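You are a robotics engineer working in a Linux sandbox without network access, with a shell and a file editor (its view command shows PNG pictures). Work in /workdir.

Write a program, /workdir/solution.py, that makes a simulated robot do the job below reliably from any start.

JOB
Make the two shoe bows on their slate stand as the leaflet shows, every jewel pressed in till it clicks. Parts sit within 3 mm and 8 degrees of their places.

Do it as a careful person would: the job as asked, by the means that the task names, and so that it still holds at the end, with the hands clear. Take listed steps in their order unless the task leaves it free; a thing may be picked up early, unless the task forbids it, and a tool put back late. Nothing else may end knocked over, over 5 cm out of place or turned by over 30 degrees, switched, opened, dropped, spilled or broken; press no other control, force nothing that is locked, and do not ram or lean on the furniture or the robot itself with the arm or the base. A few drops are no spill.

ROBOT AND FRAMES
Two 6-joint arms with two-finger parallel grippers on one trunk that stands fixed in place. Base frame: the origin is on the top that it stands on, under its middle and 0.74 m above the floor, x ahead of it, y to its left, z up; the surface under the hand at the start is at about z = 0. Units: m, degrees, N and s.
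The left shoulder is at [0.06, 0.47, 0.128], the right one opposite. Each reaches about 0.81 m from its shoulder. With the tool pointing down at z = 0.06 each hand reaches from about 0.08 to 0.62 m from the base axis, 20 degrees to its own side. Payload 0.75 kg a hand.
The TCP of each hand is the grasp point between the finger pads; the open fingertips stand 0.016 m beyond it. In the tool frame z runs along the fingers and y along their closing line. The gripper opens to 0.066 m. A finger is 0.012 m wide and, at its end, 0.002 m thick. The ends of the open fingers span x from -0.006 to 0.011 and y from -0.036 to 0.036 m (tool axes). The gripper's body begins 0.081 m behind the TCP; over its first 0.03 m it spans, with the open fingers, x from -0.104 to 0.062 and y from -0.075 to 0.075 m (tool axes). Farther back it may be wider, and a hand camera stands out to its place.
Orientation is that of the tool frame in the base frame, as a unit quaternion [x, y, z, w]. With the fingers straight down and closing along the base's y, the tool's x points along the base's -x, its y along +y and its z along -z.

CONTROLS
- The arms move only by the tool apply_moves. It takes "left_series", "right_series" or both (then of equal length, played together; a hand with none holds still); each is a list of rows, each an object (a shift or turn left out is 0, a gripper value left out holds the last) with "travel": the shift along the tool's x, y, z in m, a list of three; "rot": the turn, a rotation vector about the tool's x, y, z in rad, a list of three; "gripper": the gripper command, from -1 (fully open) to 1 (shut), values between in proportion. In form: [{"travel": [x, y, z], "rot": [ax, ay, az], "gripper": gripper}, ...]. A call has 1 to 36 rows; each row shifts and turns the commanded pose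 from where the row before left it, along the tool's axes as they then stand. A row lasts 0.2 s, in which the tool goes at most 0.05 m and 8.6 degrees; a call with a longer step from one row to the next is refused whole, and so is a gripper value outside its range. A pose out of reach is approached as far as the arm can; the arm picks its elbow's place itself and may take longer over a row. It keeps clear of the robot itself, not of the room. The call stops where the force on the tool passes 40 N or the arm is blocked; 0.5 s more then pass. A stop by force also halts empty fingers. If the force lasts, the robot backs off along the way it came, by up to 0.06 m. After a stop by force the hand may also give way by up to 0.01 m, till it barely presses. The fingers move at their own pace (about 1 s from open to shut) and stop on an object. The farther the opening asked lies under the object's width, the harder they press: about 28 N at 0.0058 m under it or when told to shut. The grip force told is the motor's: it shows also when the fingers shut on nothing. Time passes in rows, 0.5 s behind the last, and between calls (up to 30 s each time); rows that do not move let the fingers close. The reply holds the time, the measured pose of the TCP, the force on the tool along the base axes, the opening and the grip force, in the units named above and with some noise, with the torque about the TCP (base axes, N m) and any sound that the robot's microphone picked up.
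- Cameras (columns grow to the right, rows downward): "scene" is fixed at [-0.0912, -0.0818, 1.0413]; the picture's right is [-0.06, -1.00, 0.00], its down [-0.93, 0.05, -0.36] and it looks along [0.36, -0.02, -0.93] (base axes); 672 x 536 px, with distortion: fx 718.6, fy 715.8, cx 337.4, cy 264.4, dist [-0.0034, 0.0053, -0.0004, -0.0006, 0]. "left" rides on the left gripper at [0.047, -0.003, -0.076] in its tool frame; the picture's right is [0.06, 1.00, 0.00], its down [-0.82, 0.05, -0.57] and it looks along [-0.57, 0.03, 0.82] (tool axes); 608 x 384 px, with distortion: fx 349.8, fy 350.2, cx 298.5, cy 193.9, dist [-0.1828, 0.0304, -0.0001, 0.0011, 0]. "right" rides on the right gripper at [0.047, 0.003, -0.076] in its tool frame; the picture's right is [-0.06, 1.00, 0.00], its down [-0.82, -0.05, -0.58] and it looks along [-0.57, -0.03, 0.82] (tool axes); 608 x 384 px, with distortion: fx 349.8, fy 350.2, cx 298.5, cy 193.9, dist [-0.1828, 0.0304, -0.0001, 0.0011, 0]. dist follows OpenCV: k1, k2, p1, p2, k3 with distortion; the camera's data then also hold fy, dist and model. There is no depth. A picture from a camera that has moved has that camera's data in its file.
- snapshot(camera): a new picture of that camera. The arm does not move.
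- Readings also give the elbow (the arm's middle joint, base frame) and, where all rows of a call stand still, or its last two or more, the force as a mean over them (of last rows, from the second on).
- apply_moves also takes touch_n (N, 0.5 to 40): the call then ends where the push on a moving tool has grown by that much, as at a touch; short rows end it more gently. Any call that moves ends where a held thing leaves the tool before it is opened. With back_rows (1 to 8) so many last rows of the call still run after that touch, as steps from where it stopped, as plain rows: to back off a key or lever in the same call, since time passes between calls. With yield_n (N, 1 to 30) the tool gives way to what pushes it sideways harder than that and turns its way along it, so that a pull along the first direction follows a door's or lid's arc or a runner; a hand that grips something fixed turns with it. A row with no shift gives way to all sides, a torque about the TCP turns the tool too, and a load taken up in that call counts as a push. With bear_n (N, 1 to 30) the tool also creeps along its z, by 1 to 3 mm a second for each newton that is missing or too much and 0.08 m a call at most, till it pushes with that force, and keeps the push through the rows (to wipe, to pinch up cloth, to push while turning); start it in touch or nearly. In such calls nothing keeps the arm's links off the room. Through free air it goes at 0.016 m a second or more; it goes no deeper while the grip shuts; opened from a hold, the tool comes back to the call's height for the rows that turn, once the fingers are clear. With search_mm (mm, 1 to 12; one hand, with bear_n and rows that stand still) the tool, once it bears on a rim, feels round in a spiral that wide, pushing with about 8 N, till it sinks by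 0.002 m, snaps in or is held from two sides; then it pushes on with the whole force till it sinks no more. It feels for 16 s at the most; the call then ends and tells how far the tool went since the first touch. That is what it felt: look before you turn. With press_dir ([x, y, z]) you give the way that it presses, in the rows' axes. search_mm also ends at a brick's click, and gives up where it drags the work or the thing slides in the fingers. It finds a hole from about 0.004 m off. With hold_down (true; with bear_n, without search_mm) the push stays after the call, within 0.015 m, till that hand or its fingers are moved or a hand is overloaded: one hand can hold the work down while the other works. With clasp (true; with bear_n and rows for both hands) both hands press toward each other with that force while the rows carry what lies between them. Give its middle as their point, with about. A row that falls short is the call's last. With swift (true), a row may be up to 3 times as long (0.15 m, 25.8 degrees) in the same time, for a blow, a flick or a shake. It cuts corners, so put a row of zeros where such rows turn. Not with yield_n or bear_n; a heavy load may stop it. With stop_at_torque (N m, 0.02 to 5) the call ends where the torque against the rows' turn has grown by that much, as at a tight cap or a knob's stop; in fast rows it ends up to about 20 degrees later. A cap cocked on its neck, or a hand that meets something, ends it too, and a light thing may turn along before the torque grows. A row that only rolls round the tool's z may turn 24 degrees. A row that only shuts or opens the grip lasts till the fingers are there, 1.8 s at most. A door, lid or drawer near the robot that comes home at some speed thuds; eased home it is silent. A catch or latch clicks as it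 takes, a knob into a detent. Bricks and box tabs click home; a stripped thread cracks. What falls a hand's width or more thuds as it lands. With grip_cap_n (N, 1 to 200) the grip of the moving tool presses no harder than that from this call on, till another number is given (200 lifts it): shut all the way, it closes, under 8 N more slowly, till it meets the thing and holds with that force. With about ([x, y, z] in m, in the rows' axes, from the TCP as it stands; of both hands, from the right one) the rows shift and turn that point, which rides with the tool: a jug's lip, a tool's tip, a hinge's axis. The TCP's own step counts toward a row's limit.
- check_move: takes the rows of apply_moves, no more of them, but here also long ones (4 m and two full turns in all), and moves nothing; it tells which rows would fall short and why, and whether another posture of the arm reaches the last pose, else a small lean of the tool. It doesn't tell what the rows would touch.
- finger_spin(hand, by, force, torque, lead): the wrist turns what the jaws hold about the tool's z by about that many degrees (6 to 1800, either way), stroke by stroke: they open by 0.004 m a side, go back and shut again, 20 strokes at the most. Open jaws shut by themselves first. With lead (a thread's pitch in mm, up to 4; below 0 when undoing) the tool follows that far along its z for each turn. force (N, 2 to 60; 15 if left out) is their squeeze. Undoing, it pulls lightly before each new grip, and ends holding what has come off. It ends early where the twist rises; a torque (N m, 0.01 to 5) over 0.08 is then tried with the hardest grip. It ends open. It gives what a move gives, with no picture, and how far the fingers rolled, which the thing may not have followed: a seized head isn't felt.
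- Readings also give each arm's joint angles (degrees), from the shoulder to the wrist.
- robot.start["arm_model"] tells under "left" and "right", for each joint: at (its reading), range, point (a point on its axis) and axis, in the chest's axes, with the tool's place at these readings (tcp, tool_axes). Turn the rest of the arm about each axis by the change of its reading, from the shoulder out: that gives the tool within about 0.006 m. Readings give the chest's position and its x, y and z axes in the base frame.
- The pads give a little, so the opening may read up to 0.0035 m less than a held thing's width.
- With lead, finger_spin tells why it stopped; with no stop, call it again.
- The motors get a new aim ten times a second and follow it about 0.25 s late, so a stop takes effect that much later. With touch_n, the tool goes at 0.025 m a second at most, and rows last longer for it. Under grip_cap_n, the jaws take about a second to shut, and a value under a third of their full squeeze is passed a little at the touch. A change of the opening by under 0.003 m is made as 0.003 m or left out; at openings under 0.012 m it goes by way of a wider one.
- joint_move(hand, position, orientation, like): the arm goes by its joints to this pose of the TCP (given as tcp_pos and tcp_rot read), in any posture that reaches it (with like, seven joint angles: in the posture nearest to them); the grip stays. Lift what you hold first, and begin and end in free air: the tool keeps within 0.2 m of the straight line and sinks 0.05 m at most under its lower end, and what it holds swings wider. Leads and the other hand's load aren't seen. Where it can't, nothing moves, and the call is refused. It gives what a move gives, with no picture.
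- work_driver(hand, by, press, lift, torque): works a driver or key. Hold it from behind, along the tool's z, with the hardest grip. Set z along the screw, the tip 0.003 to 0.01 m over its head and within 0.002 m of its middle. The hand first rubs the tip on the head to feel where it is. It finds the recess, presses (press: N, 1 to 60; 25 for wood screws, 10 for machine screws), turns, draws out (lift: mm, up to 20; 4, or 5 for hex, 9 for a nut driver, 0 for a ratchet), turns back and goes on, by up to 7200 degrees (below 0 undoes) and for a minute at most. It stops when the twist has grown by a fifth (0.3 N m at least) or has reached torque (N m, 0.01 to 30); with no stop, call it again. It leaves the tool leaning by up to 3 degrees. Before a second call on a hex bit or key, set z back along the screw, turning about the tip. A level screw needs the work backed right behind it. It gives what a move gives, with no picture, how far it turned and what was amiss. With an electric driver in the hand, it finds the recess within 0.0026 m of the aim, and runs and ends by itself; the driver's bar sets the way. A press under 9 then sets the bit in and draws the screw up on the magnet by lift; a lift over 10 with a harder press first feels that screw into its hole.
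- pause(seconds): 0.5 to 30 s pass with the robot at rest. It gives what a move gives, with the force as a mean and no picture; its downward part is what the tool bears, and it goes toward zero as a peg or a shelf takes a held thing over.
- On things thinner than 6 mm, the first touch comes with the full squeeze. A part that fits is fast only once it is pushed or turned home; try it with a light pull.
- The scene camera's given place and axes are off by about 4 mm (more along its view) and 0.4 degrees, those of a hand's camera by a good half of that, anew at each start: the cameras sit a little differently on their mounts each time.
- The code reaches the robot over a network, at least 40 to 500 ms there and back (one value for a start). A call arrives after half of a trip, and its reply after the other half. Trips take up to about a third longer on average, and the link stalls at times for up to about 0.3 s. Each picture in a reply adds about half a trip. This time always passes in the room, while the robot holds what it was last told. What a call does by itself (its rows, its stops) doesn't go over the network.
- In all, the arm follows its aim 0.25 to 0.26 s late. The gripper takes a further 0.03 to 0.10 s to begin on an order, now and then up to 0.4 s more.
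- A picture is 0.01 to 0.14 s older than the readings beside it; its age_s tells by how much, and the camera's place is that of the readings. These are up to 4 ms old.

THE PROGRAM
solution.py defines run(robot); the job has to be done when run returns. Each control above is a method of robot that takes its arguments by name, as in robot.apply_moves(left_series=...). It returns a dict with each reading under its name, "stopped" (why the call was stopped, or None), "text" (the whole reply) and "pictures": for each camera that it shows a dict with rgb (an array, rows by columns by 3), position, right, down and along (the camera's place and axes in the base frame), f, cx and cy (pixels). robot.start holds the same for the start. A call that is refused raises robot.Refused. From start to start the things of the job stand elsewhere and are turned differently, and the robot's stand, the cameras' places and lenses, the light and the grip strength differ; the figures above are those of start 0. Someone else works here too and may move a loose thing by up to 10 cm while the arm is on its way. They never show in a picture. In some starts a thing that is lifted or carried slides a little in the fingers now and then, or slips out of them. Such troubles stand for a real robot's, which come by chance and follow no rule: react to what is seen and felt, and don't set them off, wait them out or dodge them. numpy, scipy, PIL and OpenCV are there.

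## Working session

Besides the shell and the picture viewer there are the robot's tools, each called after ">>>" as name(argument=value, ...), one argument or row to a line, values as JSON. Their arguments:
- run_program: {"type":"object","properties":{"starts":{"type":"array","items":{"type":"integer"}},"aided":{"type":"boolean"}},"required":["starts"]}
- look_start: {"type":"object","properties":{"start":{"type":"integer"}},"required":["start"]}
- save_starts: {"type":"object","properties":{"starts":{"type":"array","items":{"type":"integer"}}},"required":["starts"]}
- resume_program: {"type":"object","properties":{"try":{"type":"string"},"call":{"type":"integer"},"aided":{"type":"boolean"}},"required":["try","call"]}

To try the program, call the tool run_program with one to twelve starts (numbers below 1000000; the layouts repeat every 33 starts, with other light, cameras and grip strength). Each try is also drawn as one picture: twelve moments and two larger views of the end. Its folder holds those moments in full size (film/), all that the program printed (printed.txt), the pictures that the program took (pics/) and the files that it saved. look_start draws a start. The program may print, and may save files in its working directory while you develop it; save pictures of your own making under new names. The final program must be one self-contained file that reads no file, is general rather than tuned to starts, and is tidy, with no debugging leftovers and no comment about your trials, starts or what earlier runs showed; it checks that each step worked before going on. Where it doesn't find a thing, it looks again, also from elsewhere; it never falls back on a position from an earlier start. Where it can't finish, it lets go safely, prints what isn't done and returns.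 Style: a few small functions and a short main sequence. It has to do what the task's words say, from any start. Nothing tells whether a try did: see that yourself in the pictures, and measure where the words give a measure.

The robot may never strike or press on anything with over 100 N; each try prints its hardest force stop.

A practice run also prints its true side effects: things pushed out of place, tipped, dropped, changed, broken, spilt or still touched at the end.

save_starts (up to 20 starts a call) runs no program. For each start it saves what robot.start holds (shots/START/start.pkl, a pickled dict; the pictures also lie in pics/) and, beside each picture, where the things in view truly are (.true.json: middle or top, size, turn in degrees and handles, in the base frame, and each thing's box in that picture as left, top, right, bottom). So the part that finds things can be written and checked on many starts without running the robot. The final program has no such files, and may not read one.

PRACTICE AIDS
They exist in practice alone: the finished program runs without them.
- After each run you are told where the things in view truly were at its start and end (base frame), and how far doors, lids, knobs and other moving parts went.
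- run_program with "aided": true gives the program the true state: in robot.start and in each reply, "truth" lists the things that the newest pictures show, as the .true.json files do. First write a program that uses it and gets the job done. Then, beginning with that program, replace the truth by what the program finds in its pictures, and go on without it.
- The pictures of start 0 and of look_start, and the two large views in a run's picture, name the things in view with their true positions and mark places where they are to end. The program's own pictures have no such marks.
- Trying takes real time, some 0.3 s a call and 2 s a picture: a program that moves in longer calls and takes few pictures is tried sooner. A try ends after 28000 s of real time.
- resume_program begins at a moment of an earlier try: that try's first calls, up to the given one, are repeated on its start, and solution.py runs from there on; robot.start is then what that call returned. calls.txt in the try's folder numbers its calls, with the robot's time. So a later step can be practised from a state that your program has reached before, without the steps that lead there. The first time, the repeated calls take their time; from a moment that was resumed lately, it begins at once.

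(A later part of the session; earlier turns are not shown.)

View /workdir/v/m1.png

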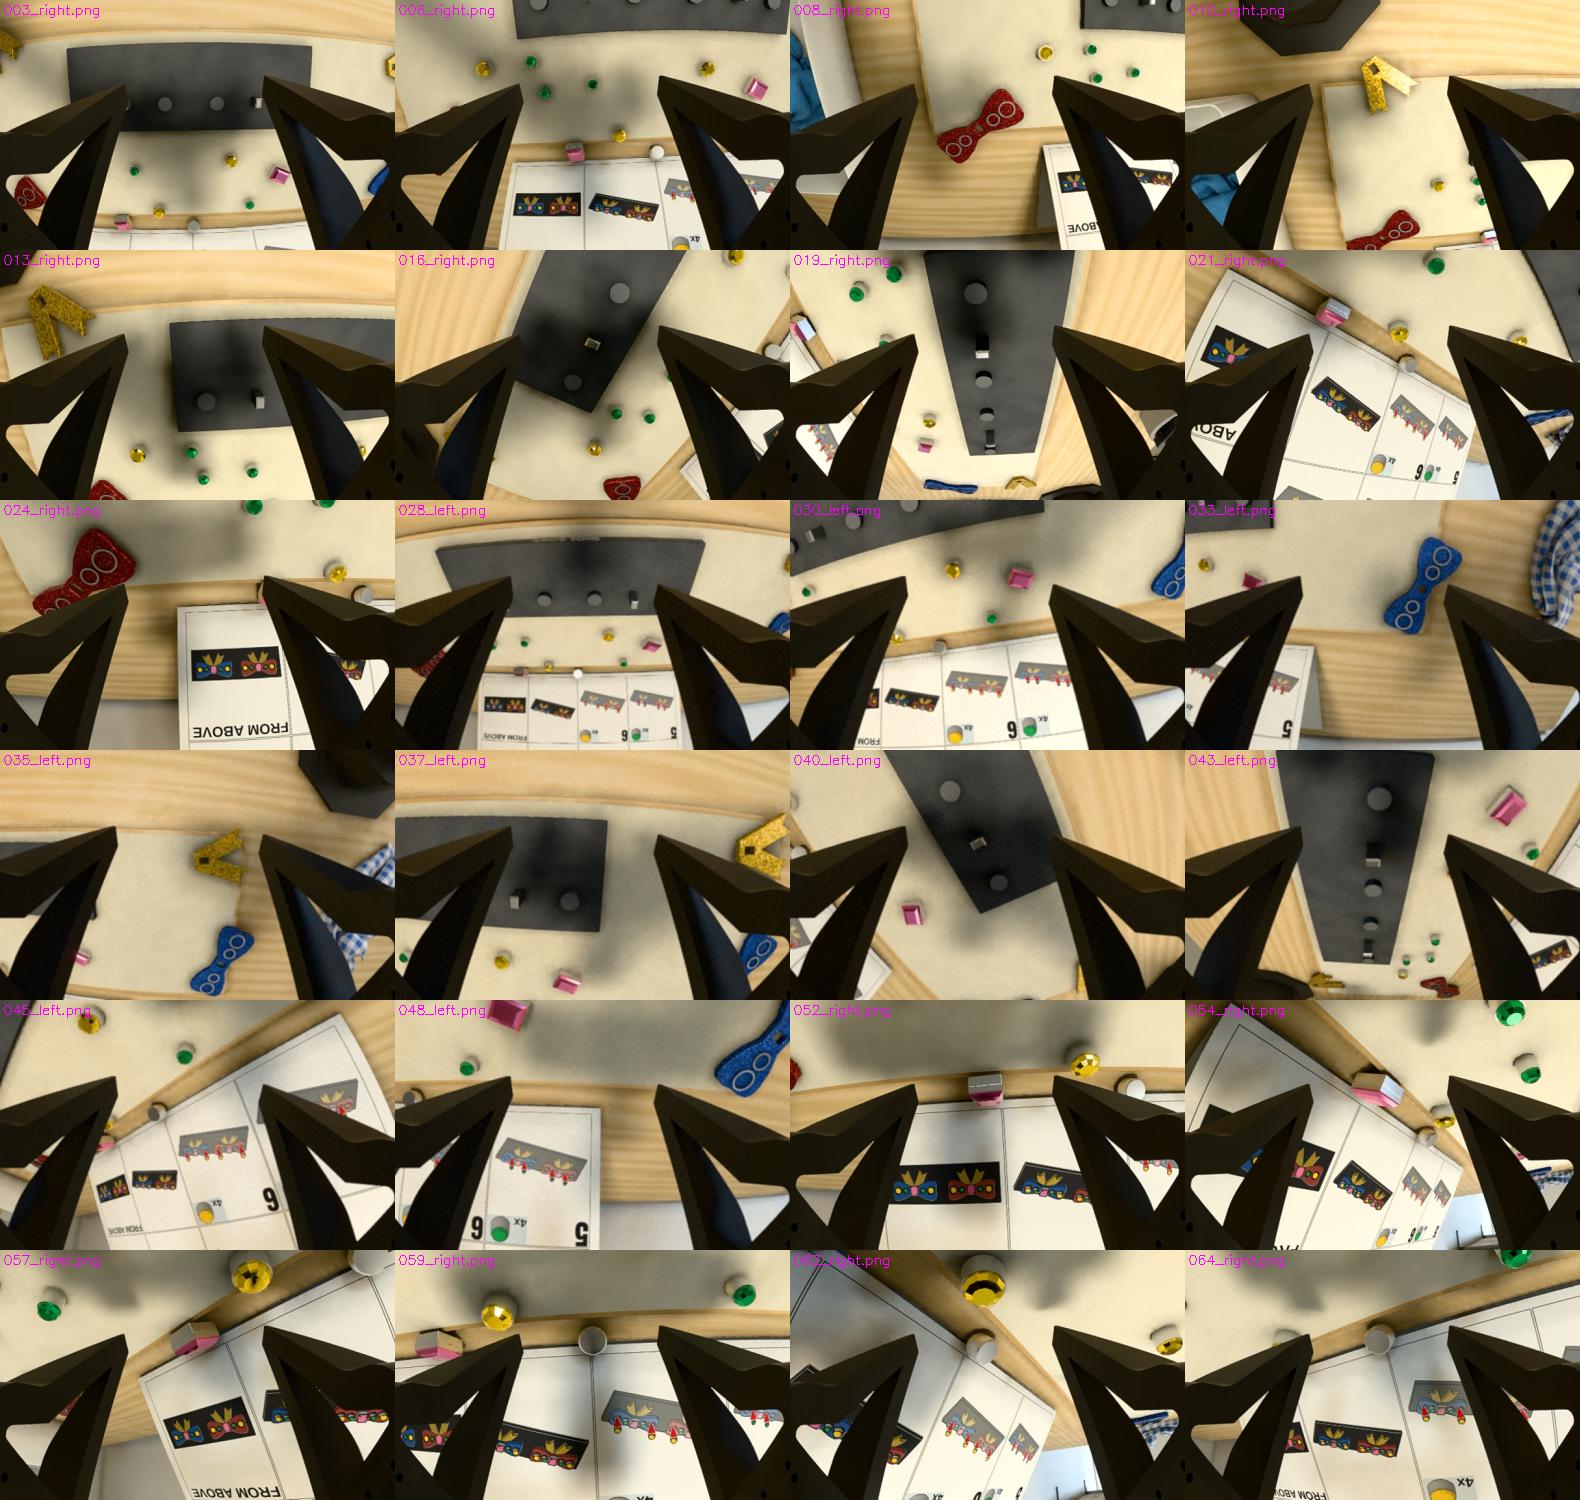

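>>> run_program(
  starts=[4,6,7,8,10,15,18,20,23,26,27,28],
  aided=true,
)

```text
start 4: the program ran to its end; ended at 82 s after 45 calls; force stops 0; side effects: none; picture: runs/014_start4/film.png
truly, at the start (base frame, m): ribbon tail middle [0.2, 0.166, 0.014], turned -61.0 degrees; glitter bow middle [0.445, -0.366, 0.016], turned -114.0 degrees; ribbon tail middle [0.191, -0.319, 0.012], turned -157.0 degrees; glitter bow middle [0.354, 0.278, 0.016], turned -55.0 degrees; knot jewel middle [0.467, -0.259, 0.018], turned 79.0 degrees; round jewel middle [0.376, 0.05, 0.018], turned 161.0 degrees; round jewel middle [0.505, -0.199, 0.007], turned -109.0 degrees; round jewel middle [0.358, -0.307, 0.018], turned -54.0 degrees; round jewel middle [0.481, -0.095, 0.018], turned -2.0 degrees; round jewel middle [0.483, -0.045, 0.018], turned 160.0 degrees; round jewel middle [0.39, -0.051, 0.018], turned 90.0 degrees; round jewel middle [0.449, -0.211, 0.018], turned 167.0 degrees; round jewel middle [0.365, -0.162, 0.018], turned -152.0 degrees; slate bow stand middle [0.283, -0.08, 0.028], turned -90.0 degrees; bow project board middle [0.345, -0.08, 0.005], turned -90.0 degrees; bow leaflet middle [0.61, -0.08, 0.133], turned -90.0 degrees
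truly, at the end (base frame, m): ribbon tail middle [0.2, 0.166, 0.014], turned -61.0 degrees; glitter bow middle [0.445, -0.366, 0.016], turned -114.0 degrees; ribbon tail middle [0.191, -0.319, 0.012], turned -157.0 degrees; glitter bow middle [0.354, 0.278, 0.016], turned -55.0 degrees; knot jewel middle [0.454, 0.009, 0.018], turned 12.0 degrees; knot jewel middle [0.467, -0.259, 0.018], turned 79.0 degrees; round jewel middle [0.376, 0.05, 0.018], turned 161.0 degrees; round jewel middle [0.505, -0.199, 0.007], turned -109.0 degrees; round jewel middle [0.358, -0.307, 0.018], turned -54.0 degrees; round jewel middle [0.481, -0.095, 0.018], turned -2.0 degrees; round jewel middle [0.483, -0.045, 0.018], turned 160.0 degrees; round jewel middle [0.39, -0.051, 0.018], turned 90.0 degrees; round jewel middle [0.449, -0.211, 0.018], turned 167.0 degrees; bow project board middle [0.345, -0.08, 0.005], turned -90.0 degrees; bow leaflet middle [0.61, -0.08, 0.133], turned -90.0 degrees; slate bow stand middle [0.283, -0.08, 0.028], turned -90.0 degrees

start 6: the program ran to its end; ended at 59 s after 44 calls; force stops 0; side effects: none; picture: runs/014_start6/film.png
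truly, at the start (base frame, m): ribbon tail middle [0.197, 0.321, 0.013], turned -128.0 degrees; glitter bow middle [0.444, -0.331, 0.016], turned -169.0 degrees; ribbon tail middle [0.291, -0.335, 0.015], turned -85.0 degrees; glitter bow middle [0.43, 0.315, 0.016], turned -178.0 degrees; knot jewel middle [0.466, 0.172, 0.018], turned 118.0 degrees; knot jewel middle [0.432, 0.01, 0.018], turned -169.0 degrees; round jewel middle [0.39, 0.107, 0.018], turned 90.0 degrees; round jewel middle [0.451, 0.221, 0.018], turned -101.0 degrees; round jewel middle [0.384, 0.067, 0.018], turned 46.0 degrees; round jewel middle [0.421, -0.05, 0.018], turned -78.0 degrees; round jewel middle [0.504, 0.006, 0.009], turned -42.0 degrees; round jewel middle [0.401, -0.201, 0.018], turned 59.0 degrees; round jewel middle [0.483, -0.082, 0.018], turned 73.0 degrees; round jewel middle [0.373, -0.072, 0.018], turned -73.0 degrees; slate bow stand middle [0.283, 0.02, 0.028], turned -90.0 degrees; bow project board middle [0.345, 0.02, 0.005], turned -90.0 degrees
truly, at the end (base frame, m): ribbon tail middle [0.197, 0.321, 0.013], turned -128.0 degrees; glitter bow middle [0.444, -0.331, 0.016], turned -169.0 degrees; ribbon tail middle [0.291, -0.335, 0.015], turned -85.0 degrees; glitter bow middle [0.43, 0.315, 0.016], turned -178.0 degrees; knot jewel middle [0.466, 0.172, 0.018], turned 118.0 degrees; knot jewel middle [0.432, 0.01, 0.018], turned -169.0 degrees; round jewel middle [0.451, 0.221, 0.018], turned -101.0 degrees; round jewel middle [0.421, -0.05, 0.018], turned -78.0 degrees; round jewel middle [0.504, 0.006, 0.009], turned -42.0 degrees; round jewel middle [0.401, -0.201, 0.018], turned 59.0 degrees; round jewel middle [0.483, -0.082, 0.018], turned 73.0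 degrees; round jewel middle [0.373, -0.072, 0.018], turned -73.0 degrees; bow project board middle [0.345, 0.02, 0.005], turned -90.0 degrees; bow leaflet middle [0.61, 0.02, 0.133], turned -90.0 degrees; slate bow stand middle [0.283, 0.02, 0.028], turned -90.0 degrees; blue t-shirt middle [0.379, -0.595, 0.036], its own corners (two of the hem, then the upper outer ends) [[0.375, -0.516, 0.005], [0.383, -0.588, 0.005], [0.281, -0.644, 0.005], [0.456, -0.54, 0.005]], the middle of its top edge [0.356, -0.679, 0.009], 20% lying open

start 7: the program ran to its end; ended at 74 s after 45 calls; force stops 0; side effects: none; picture: runs/014_start7/film.png
truly, at the start (base frame, m): ribbon tail middle [0.24, 0.232, 0.015], turned -95.0 degrees; glitter bow middle [0.48, -0.363, 0.016], turned 146.0 degrees; ribbon tail middle [0.305, -0.327, 0.015], turned 76.0 degrees; glitter bow middle [0.365, 0.204, 0.016], turned -29.0 degrees; knot jewel middle [0.47, -0.075, 0.018], turned -90.0 degrees; knot jewel middle [0.506, -0.171, 0.011], turned 1.0 degrees; round jewel middle [0.366, 0.037, 0.018], turned -44.0 degrees; round jewel middle [0.474, -0.217, 0.018], turned -50.0 degrees; round jewel middle [0.365, -0.239, 0.018], turned -133.0 degrees; round jewel middle [0.47, 0.066, 0.018], turned -25.0 degrees; round jewel middle [0.401, -0.165, 0.018], turned 123.0 degrees; round jewel middle [0.39, -0.051, 0.018], turned 90.0 degrees; round jewel middle [0.421, -0.218, 0.018], turned 31.0 degrees; round jewel middle [0.378, -0.013, 0.018], turned -101.0 degrees; slate bow stand middle [0.283, -0.08, 0.028], turned -90.0 degrees; bow project board middle [0.345, -0.08, 0.005], turned -90.0 degrees
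truly, at the end (base frame, m): ribbon tail middle [0.24, 0.232, 0.015], turned -95.0 degrees; glitter bow middle [0.48, -0.363, 0.016], turned 146.0 degrees; ribbon tail middle [0.305, -0.327, 0.015], turned 76.0 degrees; glitter bow middle [0.365, 0.204, 0.016], turned -29.0 degrees; knot jewel middle [0.47, -0.075, 0.018], turned -90.0 degrees; knot jewel middle [0.506, -0.171, 0.011], turned 1.0 degrees; round jewel middle [0.366, 0.037, 0.018], turned -44.0 degrees; round jewel middle [0.474, -0.217, 0.018], turned -50.0 degrees; round jewel middle [0.365, -0.239, 0.018], turned -133.0 degrees; round jewel middle [0.47, 0.066, 0.018], turned -25.0 degrees; round jewel middle [0.401, -0.165, 0.018], turned 123.0 degrees; round jewel middle [0.39, -0.051, 0.018], turned 90.0 degrees; round jewel middle [0.421, -0.218, 0.018], turned 31.0 degrees; round jewel middle [0.378, -0.013, 0.018], turned -101.0 degrees; bow leaflet middle [0.61, -0.08, 0.133], turned -90.0 degrees; bow project board middle [0.345, -0.08, 0.005], turned -90.0 degrees

start 8: the program ran to its end; ended at 62 s after 44 calls; force stops 0; side effects: none; picture: runs/014_start8/film.png
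truly, at the start (base frame, m): ribbon tail middle [0.241, 0.201, 0.015], turned -158.0 degrees; glitter bow middle [0.468, -0.334, 0.016], turned 120.0 degrees; ribbon tail middle [0.208, -0.249, 0.015], turned 2.0 degrees; glitter bow middle [0.394, 0.277, 0.016], turned 12.0 degrees; knot jewel middle [0.415, -0.062, 0.018], turned 89.0 degrees; knot jewel middle [0.459, -0.193, 0.018], turned 159.0 degrees; round jewel middle [0.365, 0.159, 0.018], turned 140.0 degrees; round jewel middle [0.454, -0.083, 0.018], turned -25.0 degrees; round jewel middle [0.389, -0.215, 0.018], turned 89.0 degrees; round jewel middle [0.504, 0.076, 0.008], turned -146.0 degrees; round jewel middle [0.465, -0.013, 0.018], turned -61.0 degrees; round jewel middle [0.371, -0.168, 0.018], turned -71.0 degrees; round jewel middle [0.462, -0.152, 0.018], turned -5.0 degrees; round jewel middle [0.396, -0.019, 0.018], turned -167.0 degrees; slate bow stand middle [0.283, -0.03, 0.028], turned -90.0 degrees; bow project board middle [0.345, -0.03, 0.005], turned -90.0 degrees
truly, at the end (base frame, m): ribbon tail middle [0.241, 0.201, 0.015], turned -158.0 degrees; glitter bow middle [0.468, -0.334, 0.016], turned 120.0 degrees; ribbon tail middle [0.208, -0.249, 0.015], turned 2.0 degrees; glitter bow middle [0.394, 0.277, 0.016], turned 12.0 degrees; knot jewel middle [0.415, -0.062, 0.018], turned 89.0 degrees; knot jewel middle [0.459, -0.193, 0.018], turned 159.0 degrees; round jewel middle [0.365, 0.159, 0.018], turned 140.0 degrees; round jewel middle [0.454, -0.083, 0.018], turned -25.0 degrees; round jewel middle [0.389, -0.215, 0.018], turned 89.0 degrees; round jewel middle [0.504, 0.076, 0.008], turned -146.0 degrees; round jewel middle [0.465, -0.013, 0.018], turned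 -61.0 degrees; round jewel middle [0.371, -0.168, 0.018], turned -71.0 degrees; round jewel middle [0.462, -0.152, 0.018], turned -5.0 degrees; round jewel middle [0.396, -0.019, 0.018], turned -167.0 degrees; bow project board middle [0.345, -0.03, 0.005], turned -90.0 degrees; bow leaflet middle [0.61, -0.03, 0.133], turned -90.0 degrees

start 10: the program ran to its end; ended at 64 s after 45 calls; force stops 0; side effects: none; picture: runs/014_start10/film.png
truly, at the start (base frame, m): ribbon tail middle [0.088, 0.121, 0.005], turned -154.0 degrees; glitter bow middle [0.473, -0.428, 0.016], turned 149.0 degrees; ribbon tail middle [0.274, -0.298, 0.015], turned -179.0 degrees; glitter bow middle [0.371, 0.29, 0.016], turned 101.0 degrees; knot jewel middle [0.509, -0.066, 0.014], turned -90.0 degrees; knot jewel middle [0.419, -0.264, 0.018], turned -179.0 degrees; round jewel middle [0.363, -0.07, 0.018], turned -46.0 degrees; round jewel middle [0.467, 0.139, 0.018], turned 170.0 degrees; round jewel middle [0.39, -0.213, 0.018], turned -14.0 degrees; round jewel middle [0.45, -0.061, 0.018], turned -89.0 degrees; round jewel middle [0.423, -0.008, 0.018], turned 18.0 degrees; round jewel middle [0.37, -0.171, 0.018], turned -104.0 degrees; round jewel middle [0.452, 0.08, 0.018], turned 151.0 degrees; round jewel middle [0.37, 0.082, 0.018], turned -46.0 degrees; slate bow stand middle [0.283, -0.08, 0.028], turned -90.0 degrees; bow project board middle [0.345, -0.08, 0.005], turned -90.0 degrees
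truly, at the end (base frame, m): ribbon tail middle [0.088, 0.121, 0.005], turned -154.0 degrees; glitter bow middle [0.473, -0.428, 0.016], turned 149.0 degrees; ribbon tail middle [0.274, -0.298, 0.015], turned -179.0 degrees; glitter bow middle [0.371, 0.29, 0.016], turned 101.0 degrees; knot jewel middle [0.509, -0.066, 0.014], turned -90.0 degrees; knot jewel middle [0.419, -0.264, 0.018], turned -179.0 degrees; round jewel middle [0.363, -0.07, 0.018], turned -46.0 degrees; round jewel middle [0.467, 0.139, 0.018], turned 170.0 degrees; round jewel middle [0.39, -0.213, 0.018], turned -14.0 degrees; round jewel middle [0.378, -0.086, 0.018], turned -97.0 degrees; round jewel middle [0.423, -0.008, 0.018], turned 18.0 degrees; round jewel middle [0.37, -0.171, 0.018], turned -104.0 degrees; round jewel middle [0.452, 0.08, 0.018], turned 151.0 degrees; round jewel middle [0.37, 0.082, 0.018], turned -46.0 degrees; bow project board middle [0.345, -0.08, 0.005], turned -90.0 degrees; bow leaflet middle [0.61, -0.08, 0.133], turned -90.0 degrees

start 15: the program ran to its end; ended at 64 s after 45 calls; force stops 0; side effects: none; picture: runs/014_start15/film.png
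truly, at the start (base frame, m): ribbon tail middle [0.233, 0.221, 0.015], turned 30.0 degrees; glitter bow middle [0.343, -0.337, 0.016], turned -122.0 degrees; ribbon tail middle [0.208, -0.397, 0.015], turned -66.0 degrees; glitter bow middle [0.462, 0.229, 0.016], turned 7.0 degrees; knot jewel middle [0.407, 0.085, 0.018], turned -107.0 degrees; knot jewel middle [0.471, -0.211, 0.018], turned 13.0 degrees; round jewel middle [0.399, -0.136, 0.018], turned -179.0 degrees; round jewel middle [0.465, -0.044, 0.018], turned 62.0 degrees; round jewel middle [0.384, -0.23, 0.018], turned 22.0 degrees; round jewel middle [0.418, -0.206, 0.018], turned 71.0 degrees; round jewel middle [0.463, 0.052, 0.018], turned -139.0 degrees; round jewel middle [0.382, 0.012, 0.018], turned -161.0 degrees; round jewel middle [0.471, -0.095, 0.018], turned 125.0 degrees; round jewel middle [0.51, -0.304, 0.008], turned 60.0 degrees; slate bow stand middle [0.283, -0.08, 0.028], turned -90.0 degrees; bow project board middle [0.345, -0.08, 0.005], turned -90.0 degrees
truly, at the end (base frame, m): ribbon tail middle [0.233, 0.221, 0.015], turned 30.0 degrees; glitter bow middle [0.343, -0.337, 0.016], turned -122.0 degrees; ribbon tail middle [0.208, -0.397, 0.015], turned -66.0 degrees; glitter bow middle [0.462, 0.229, 0.016], turned 7.0 degrees; knot jewel middle [0.407, 0.085, 0.018], turned -107.0 degrees; knot jewel middle [0.471, -0.211, 0.018], turned 13.0 degrees; round jewel middle [0.399, -0.136, 0.018], turned -179.0 degrees; round jewel middle [0.465, -0.044, 0.018], turned 62.0 degrees; round jewel middle [0.463, 0.052, 0.018], turned -139.0 degrees; round jewel middle [0.382, 0.012, 0.018], turned -161.0 degrees; round jewel middle [0.471, -0.095, 0.018], turned 125.0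 degrees; round jewel middle [0.51, -0.304, 0.008], turned 60.0 degrees; bow leaflet middle [0.61, -0.08, 0.133], turned -90.0 degrees; bow project board middle [0.345, -0.08, 0.005], turned -90.0 degrees; napkin middle [0.341, 0.511, 0.016], its own corners [[0.477, 0.509, 0.001], [0.377, 0.469, 0.002], [0.251, 0.572, 0.001], [0.357, 0.633, 0.001]], 31% lying open; slate bow stand middle [0.283, -0.08, 0.028], turned -90.0 degrees

start 18: the program ran to its end; ended at 77 s after 45 calls; force stops 0; side effects: none; picture: runs/014_start18/film.png
truly, at the start (base frame, m): ribbon tail middle [0.239, 0.251, 0.015], turned 175.0 degrees; glitter bow middle [0.419, -0.378, 0.016], turned 4.0 degrees; ribbon tail middle [0.234, -0.424, 0.015], turned 44.0 degrees; glitter bow middle [0.434, 0.286, 0.016], turned 147.0 degrees; knot jewel middle [0.475, 0.1, 0.018], turned -94.0 degrees; knot jewel middle [0.42, -0.23, 0.018], turned -90.0 degrees; round jewel middle [0.379, -0.179, 0.018], turned 90.0 degrees; round jewel middle [0.42, 0.118, 0.018], turned 105.0 degrees; round jewel middle [0.395, -0.129, 0.018], turned 83.0 degrees; round jewel middle [0.46, -0.201, 0.018], turned -131.0 degrees; round jewel middle [0.437, -0.092, 0.018], turned 165.0 degrees; round jewel middle [0.384, -0.012, 0.018], turned -128.0 degrees; round jewel middle [0.481, -0.128, 0.018], turned -6.0 degrees; round jewel middle [0.511, -0.313, 0.008], turned 36.0 degrees; slate bow stand middle [0.283, -0.08, 0.028], turned -90.0 degrees; bow project board middle [0.345, -0.08, 0.005], turned -90.0 degrees
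truly, at the end (base frame, m): ribbon tail middle [0.239, 0.251, 0.015], turned 175.0 degrees; glitter bow middle [0.419, -0.378, 0.016], turned 4.0 degrees; ribbon tail middle [0.234, -0.424, 0.015], turned 44.0 degrees; glitter bow middle [0.434, 0.286, 0.016], turned 147.0 degrees; knot jewel middle [0.475, 0.1, 0.018], turned -94.0 degrees; round jewel middle [0.42, 0.118, 0.018], turned 105.0 degrees; round jewel middle [0.395, -0.129, 0.018], turned 83.0 degrees; round jewel middle [0.437, -0.092, 0.018], turned 165.0 degrees; round jewel middle [0.384, -0.012, 0.018], turned -128.0 degrees; round jewel middle [0.511, -0.313, 0.008], turned 36.0 degrees; bow leaflet middle [0.613, -0.079, 0.133], turned -91.0 degrees; bow project board middle [0.345, -0.08, 0.005], turned -90.0 degrees; napkin middle [0.341, 0.511, 0.016], its own corners [[0.477, 0.509, 0.001], [0.377, 0.469, 0.002], [0.251, 0.572, 0.001], [0.357, 0.633, 0.001]], 31% lying open; slate bow stand middle [0.283, -0.08, 0.028], turned -90.0 degrees; laundry tub middle [0.37, -0.692, 0.045], turned 0.0 degrees; blue t-shirt middle [0.379, -0.695, 0.036], its own corners (two of the hem, then the upper outer ends) [[0.375, -0.616, 0.005], [0.383, -0.688, 0.005], [0.281, -0.744, 0.005], [0.456, -0.64, 0.005]], the middle of its top edge [0.356, -0.779, 0.009], 20% lying open

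start 20: the program ran to its end; ended at 85 s after 51 calls; force stops 0; side effects: none; picture: runs/014_start20/film.png
truly, at the start (base frame, m): ribbon tail middle [0.187, 0.271, 0.011], turned 130.0 degrees; glitter bow middle [0.372, -0.275, 0.016], turned -43.0 degrees; ribbon tail middle [0.189, -0.266, 0.012], turned -75.0 degrees; glitter bow middle [0.345, 0.377, 0.016], turned -161.0 degrees; knot jewel middle [0.405, 0.141, 0.018], turned -87.0 degrees; knot jewel middle [0.461, -0.118, 0.018], turned -47.0 degrees; round jewel middle [0.368, -0.112, 0.018], turned -127.0 degrees; round jewel middle [0.413, -0.155, 0.018], turned 51.0 degrees; round jewel middle [0.395, 0.096, 0.018], turned -147.0 degrees; round jewel middle [0.428, -0.031, 0.018], turned -151.0 degrees; round jewel middle [0.462, 0.195, 0.018], turned -31.0 degrees; round jewel middle [0.39, 0.049, 0.018], turned 90.0 degrees; round jewel middle [0.505, 0.072, 0.009], turned 5.0 degrees; round jewel middle [0.5, -0.216, 0.008], turned -116.0 degrees; slate bow stand middle [0.283, 0.02, 0.028], turned -90.0 degrees; bow project board middle [0.345, 0.02, 0.005], turned -90.0 degrees
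truly, at the end (base frame, m): ribbon tail middle [0.187, 0.271, 0.011], turned 130.0 degrees; glitter bow middle [0.372, -0.275, 0.016], turned -43.0 degrees; ribbon tail middle [0.189, -0.266, 0.012], turned -75.0 degrees; glitter bow middle [0.345, 0.377, 0.016], turned -161.0 degrees; knot jewel middle [0.405, 0.141, 0.018], turned -87.0 degrees; knot jewel middle [0.461, -0.118, 0.018], turned -47.0 degrees; round jewel middle [0.368, -0.112, 0.018], turned -127.0 degrees; round jewel middle [0.413, -0.155, 0.018], turned 51.0 degrees; round jewel middle [0.395, 0.096, 0.018], turned -147.0 degrees; round jewel middle [0.428, -0.031, 0.018], turned -151.0 degrees; round jewel middle [0.462, 0.195, 0.018], turned -31.0 degrees; round jewel middle [0.39, 0.049, 0.018], turned 90.0 degrees; round jewel middle [0.505, 0.072, 0.009], turned 5.0 degrees; round jewel middle [0.5, -0.216, 0.008], turned -116.0 degrees; bow project board middle [0.345, 0.02, 0.005], turned -90.0 degrees; bow leaflet middle [0.61, 0.02, 0.133], turned -90.0 degrees

start 23: the program ran to its end; ended at 65 s after 45 calls; force stops 0; side effects: none; picture: runs/014_start23/film.png
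truly, at the start (base frame, m): ribbon tail middle [0.2, 0.35, 0.014], turned -104.0 degrees; glitter bow middle [0.39, -0.314, 0.016], turned 114.0 degrees; ribbon tail middle [0.213, -0.283, 0.015], turned 34.0 degrees; glitter bow middle [0.471, 0.295, 0.016], turned 179.0 degrees; knot jewel middle [0.421, 0.125, 0.018], turned 15.0 degrees; knot jewel middle [0.433, 0.054, 0.018], turned 135.0 degrees; round jewel middle [0.378, -0.115, 0.018], turned -99.0 degrees; round jewel middle [0.401, -0.047, 0.018], turned 3.0 degrees; round jewel middle [0.353, 0.207, 0.018], turned -126.0 degrees; round jewel middle [0.477, -0.09, 0.018], turned -134.0 degrees; round jewel middle [0.444, 0.203, 0.018], turned 85.0 degrees; round jewel middle [0.39, -0.159, 0.018], turned 110.0 degrees; round jewel middle [0.442, -0.177, 0.018], turned 1.0 degrees; round jewel middle [0.505, -0.217, 0.009], turned 85.0 degrees; slate bow stand middle [0.283, 0.02, 0.028], turned -90.0 degrees; bow project board middle [0.345, 0.02, 0.005], turned -90.0 degrees
truly, at the end (base frame, m): ribbon tail middle [0.2, 0.35, 0.014], turned -104.0 degrees; glitter bow middle [0.39, -0.314, 0.016], turned 114.0 degrees; ribbon tail middle [0.213, -0.283, 0.015], turned 34.0 degrees; glitter bow middle [0.471, 0.295, 0.016], turned 179.0 degrees; knot jewel middle [0.421, 0.125, 0.018], turned 15.0 degrees; knot jewel middle [0.433, 0.054, 0.018], turned 135.0 degrees; round jewel middle [0.378, -0.115, 0.018], turned -99.0 degrees; round jewel middle [0.401, -0.047, 0.018], turned 3.0 degrees; round jewel middle [0.353, 0.207, 0.018], turned -126.0 degrees; round jewel middle [0.477, -0.09, 0.018], turned -134.0 degrees; round jewel middle [0.444, 0.203, 0.018], turned 85.0 degrees; round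 jewel middle [0.39, -0.159, 0.018], turned 110.0 degrees; round jewel middle [0.442, -0.177, 0.018], turned 1.0 degrees; round jewel middle [0.505, -0.217, 0.009], turned 85.0 degrees; bow leaflet middle [0.615, -0.002, 0.133], turned -91.0 degrees; bow project board middle [0.345, 0.02, 0.005], turned -90.0 degrees

start 26: the program ran to its end; ended at 85 s after 51 calls; force stops 0; side effects: none; picture: runs/014_start26/film.png
truly, at the start (base frame, m): ribbon tail middle [0.278, 0.278, 0.015], turned 55.0 degrees; glitter bow middle [0.38, -0.422, 0.016], turned -74.0 degrees; ribbon tail middle [0.192, -0.356, 0.012], turned -106.0 degrees; glitter bow middle [0.463, 0.218, 0.016], turned 81.0 degrees; knot jewel middle [0.481, 0.076, 0.018], turned -22.0 degrees; knot jewel middle [0.446, -0.23, 0.018], turned 165.0 degrees; round jewel middle [0.367, 0.032, 0.018], turned 74.0 degrees; round jewel middle [0.505, 0.018, 0.008], turned 169.0 degrees; round jewel middle [0.386, 0.085, 0.018], turned -145.0 degrees; round jewel middle [0.505, -0.237, 0.008], turned -39.0 degrees; round jewel middle [0.435, -0.034, 0.018], turned -158.0 degrees; round jewel middle [0.39, -0.051, 0.018], turned 90.0 degrees; round jewel middle [0.453, 0.12, 0.018], turned -138.0 degrees; round jewel middle [0.366, -0.219, 0.018], turned -108.0 degrees; slate bow stand middle [0.283, -0.08, 0.028], turned -90.0 degrees; bow project board middle [0.345, -0.08, 0.005], turned -90.0 degrees
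truly, at the end (base frame, m): ribbon tail middle [0.278, 0.278, 0.015], turned 55.0 degrees; glitter bow middle [0.38, -0.422, 0.016], turned -74.0 degrees; ribbon tail middle [0.192, -0.356, 0.012], turned -106.0 degrees; glitter bow middle [0.463, 0.218, 0.016], turned 81.0 degrees; knot jewel middle [0.481, 0.076, 0.018], turned -22.0 degrees; knot jewel middle [0.446, -0.23, 0.018], turned 165.0 degrees; round jewel middle [0.367, 0.032, 0.018], turned 74.0 degrees; round jewel middle [0.505, 0.018, 0.008], turned 169.0 degrees; round jewel middle [0.386, 0.085, 0.018], turned -145.0 degrees; round jewel middle [0.505, -0.237, 0.008], turned -39.0 degrees; round jewel middle [0.435, -0.034, 0.018], turned -158.0 degrees; round jewel middle [0.39, -0.051, 0.018], turned 90.0 degrees; round jewel middle [0.453, 0.12, 0.018], turned -138.0 degrees; round jewel middle [0.366, -0.219, 0.018], turned -108.0 degrees; bow leaflet middle [0.61, -0.08, 0.133], turned -90.0 degrees; bow project board middle [0.345, -0.08, 0.005], turned -90.0 degrees

start 27: the program ran to its end; ended at 69 s after 44 calls; force stops 0; side effects: none; picture: runs/014_start27/film.png
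truly, at the start (base frame, m): ribbon tail middle [0.213, 0.37, 0.015], turned -136.0 degrees; glitter bow middle [0.344, -0.352, 0.016], turned -32.0 degrees; ribbon tail middle [0.18, -0.267, 0.011], turned -70.0 degrees; glitter bow middle [0.461, 0.334, 0.016], turned 35.0 degrees; knot jewel middle [0.449, 0.215, 0.018], turned -162.0 degrees; knot jewel middle [0.442, 0.132, 0.018], turned 17.0 degrees; round jewel middle [0.383, 0.154, 0.018], turned -31.0 degrees; round jewel middle [0.405, 0.219, 0.018], turned -80.0 degrees; round jewel middle [0.386, -0.113, 0.018], turned 174.0 degrees; round jewel middle [0.456, 0.173, 0.018], turned 2.0 degrees; round jewel middle [0.446, -0.01, 0.018], turned -105.0 degrees; round jewel middle [0.375, 0.06, 0.018], turned 174.0 degrees; round jewel middle [0.505, 0.049, 0.009], turned -133.0 degrees; round jewel middle [0.39, -0.067, 0.018], turned 90.0 degrees; blue t-shirt middle [0.379, -0.595, 0.036], its own corners (two of the hem, then the upper outer ends) [[0.375, -0.516, 0.005], [0.383, -0.588, 0.005], [0.281, -0.644, 0.005], [0.456, -0.54, 0.005]], the middle of its top edge [0.356, -0.679, 0.009], 20% lying open; laundry tub middle [0.37, -0.592, 0.045], turned 0.0 degrees
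truly, at the end (base frame, m): ribbon tail middle [0.213, 0.37, 0.015], turned -136.0 degrees; glitter bow middle [0.344, -0.352, 0.016], turned -32.0 degrees; ribbon tail middle [0.18, -0.267, 0.011], turned -70.0 degrees; glitter bow middle [0.461, 0.334, 0.016], turned 35.0 degrees; knot jewel middle [0.449, 0.215, 0.018], turned -162.0 degrees; knot jewel middle [0.442, 0.132, 0.018], turned 17.0 degrees; round jewel middle [0.383, 0.154, 0.018], turned -31.0 degrees; round jewel middle [0.405, 0.219, 0.018], turned -80.0 degrees; round jewel middle [0.386, -0.113, 0.018], turned 174.0 degrees; round jewel middle [0.456, 0.173, 0.018], turned 2.0 degrees; round jewel middle [0.446, -0.01, 0.018], turned -105.0 degrees; round jewel middle [0.375, 0.06, 0.018], turned 174.0 degrees; round jewel middle [0.505, 0.049, 0.009], turned -133.0 degrees; round jewel middle [0.39, -0.067, 0.018], turned 90.0 degrees; bow leaflet middle [0.61, 0.02, 0.133], turned -90.0 degrees; bow project board middle [0.345, 0.02, 0.005], turned -90.0 degrees

start 28: the program ran to its end; ended at 73 s after 51 calls; force stops 0; side effects: none; picture: runs/014_start28/film.png
truly, at the start (base frame, m): ribbon tail middle [0.189, 0.155, 0.011], turned 134.0 degrees; glitter bow middle [0.341, -0.415, 0.016], turned -76.0 degrees; ribbon tail middle [0.184, -0.321, 0.011], turned -94.0 degrees; glitter bow middle [0.446, 0.244, 0.016], turned -138.0 degrees; knot jewel middle [0.473, -0.05, 0.018], turned 90.0 degrees; knot jewel middle [0.482, -0.147, 0.018], turned -77.0 degrees; round jewel middle [0.39, 0.007, 0.018], turned 90.0 degrees; round jewel middle [0.506, 0.0, 0.009], turned -145.0 degrees; round jewel middle [0.374, 0.046, 0.018], turned -47.0 degrees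; round jewel middle [0.461, 0.064, 0.018], turned -24.0 degrees; round jewel middle [0.426, 0.079, 0.018], turned -74.0 degrees; round jewel middle [0.39, -0.051, 0.018], turned 90.0 degrees; round jewel middle [0.447, -0.203, 0.018], turned -38.0 degrees; round jewel middle [0.503, -0.319, 0.009], turned 85.0 degrees; slate bow stand middle [0.283, -0.08, 0.028], turned -90.0 degrees; bow project board middle [0.345, -0.08, 0.005], turned -90.0 degrees
truly, at the end (base frame, m): ribbon tail middle [0.189, 0.155, 0.011], turned 134.0 degrees; glitter bow middle [0.341, -0.415, 0.016], turned -76.0 degrees; ribbon tail middle [0.184, -0.321, 0.011], turned -94.0 degrees; glitter bow middle [0.446, 0.244, 0.016], turned -138.0 degrees; knot jewel middle [0.473, -0.05, 0.018], turned 90.0 degrees; knot jewel middle [0.482, -0.147, 0.018], turned -77.0 degrees; round jewel middle [0.39, 0.007, 0.018], turned 90.0 degrees; round jewel middle [0.506, 0.0, 0.009], turned -145.0 degrees; round jewel middle [0.374, 0.046, 0.018], turned -47.0 degrees; round jewel middle [0.461, 0.064, 0.018], turned -24.0 degrees; round jewel middle [0.426, 0.079, 0.018], turned -74.0 degrees; round jewel middle [0.39, -0.051, 0.018], turned 90.0 degrees; round jewel middle [0.447, -0.203, 0.018], turned -38.0 degrees; round jewel middle [0.503, -0.319, 0.009], turned 85.0 degrees; bow leaflet middle [0.61, -0.08, 0.133], turned -90.0 degrees; bow project board middle [0.345, -0.08, 0.005], turned -90.0 degrees
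```

```bash
cd /workdir; for d in runs/014_start*; do echo $d $(grep -c True $d/log.txt) $(grep -c False $d/log.txt) $(grep -c skip $d/log.txt) $(grep -E "^(right|left)" $d/log.txt | cut -d' ' -f2 | cut -c1-4); done
```

```text
runs/014_start10 18 0 0 0.60 0.69
runs/014_start15 16 2 0 0.63 0.66
runs/014_start18 17 1 0 0.64 0.64
runs/014_start20 18 0 0 0.62 0.68
runs/014_start23 18 0 0 0.61 0.71
runs/014_start26 17 1 0 0.68 0.62
runs/014_start27 14 4 0 0.62 0.70
runs/014_start28 17 1 0 0.64 0.67
runs/014_start4 17 1 0 0.61 0.63
runs/014_start6 17 1 0 0.61 0.71
runs/014_start7 16 2 0 0.57 0.75
runs/014_start8 17 1 0 0.63 0.65
```

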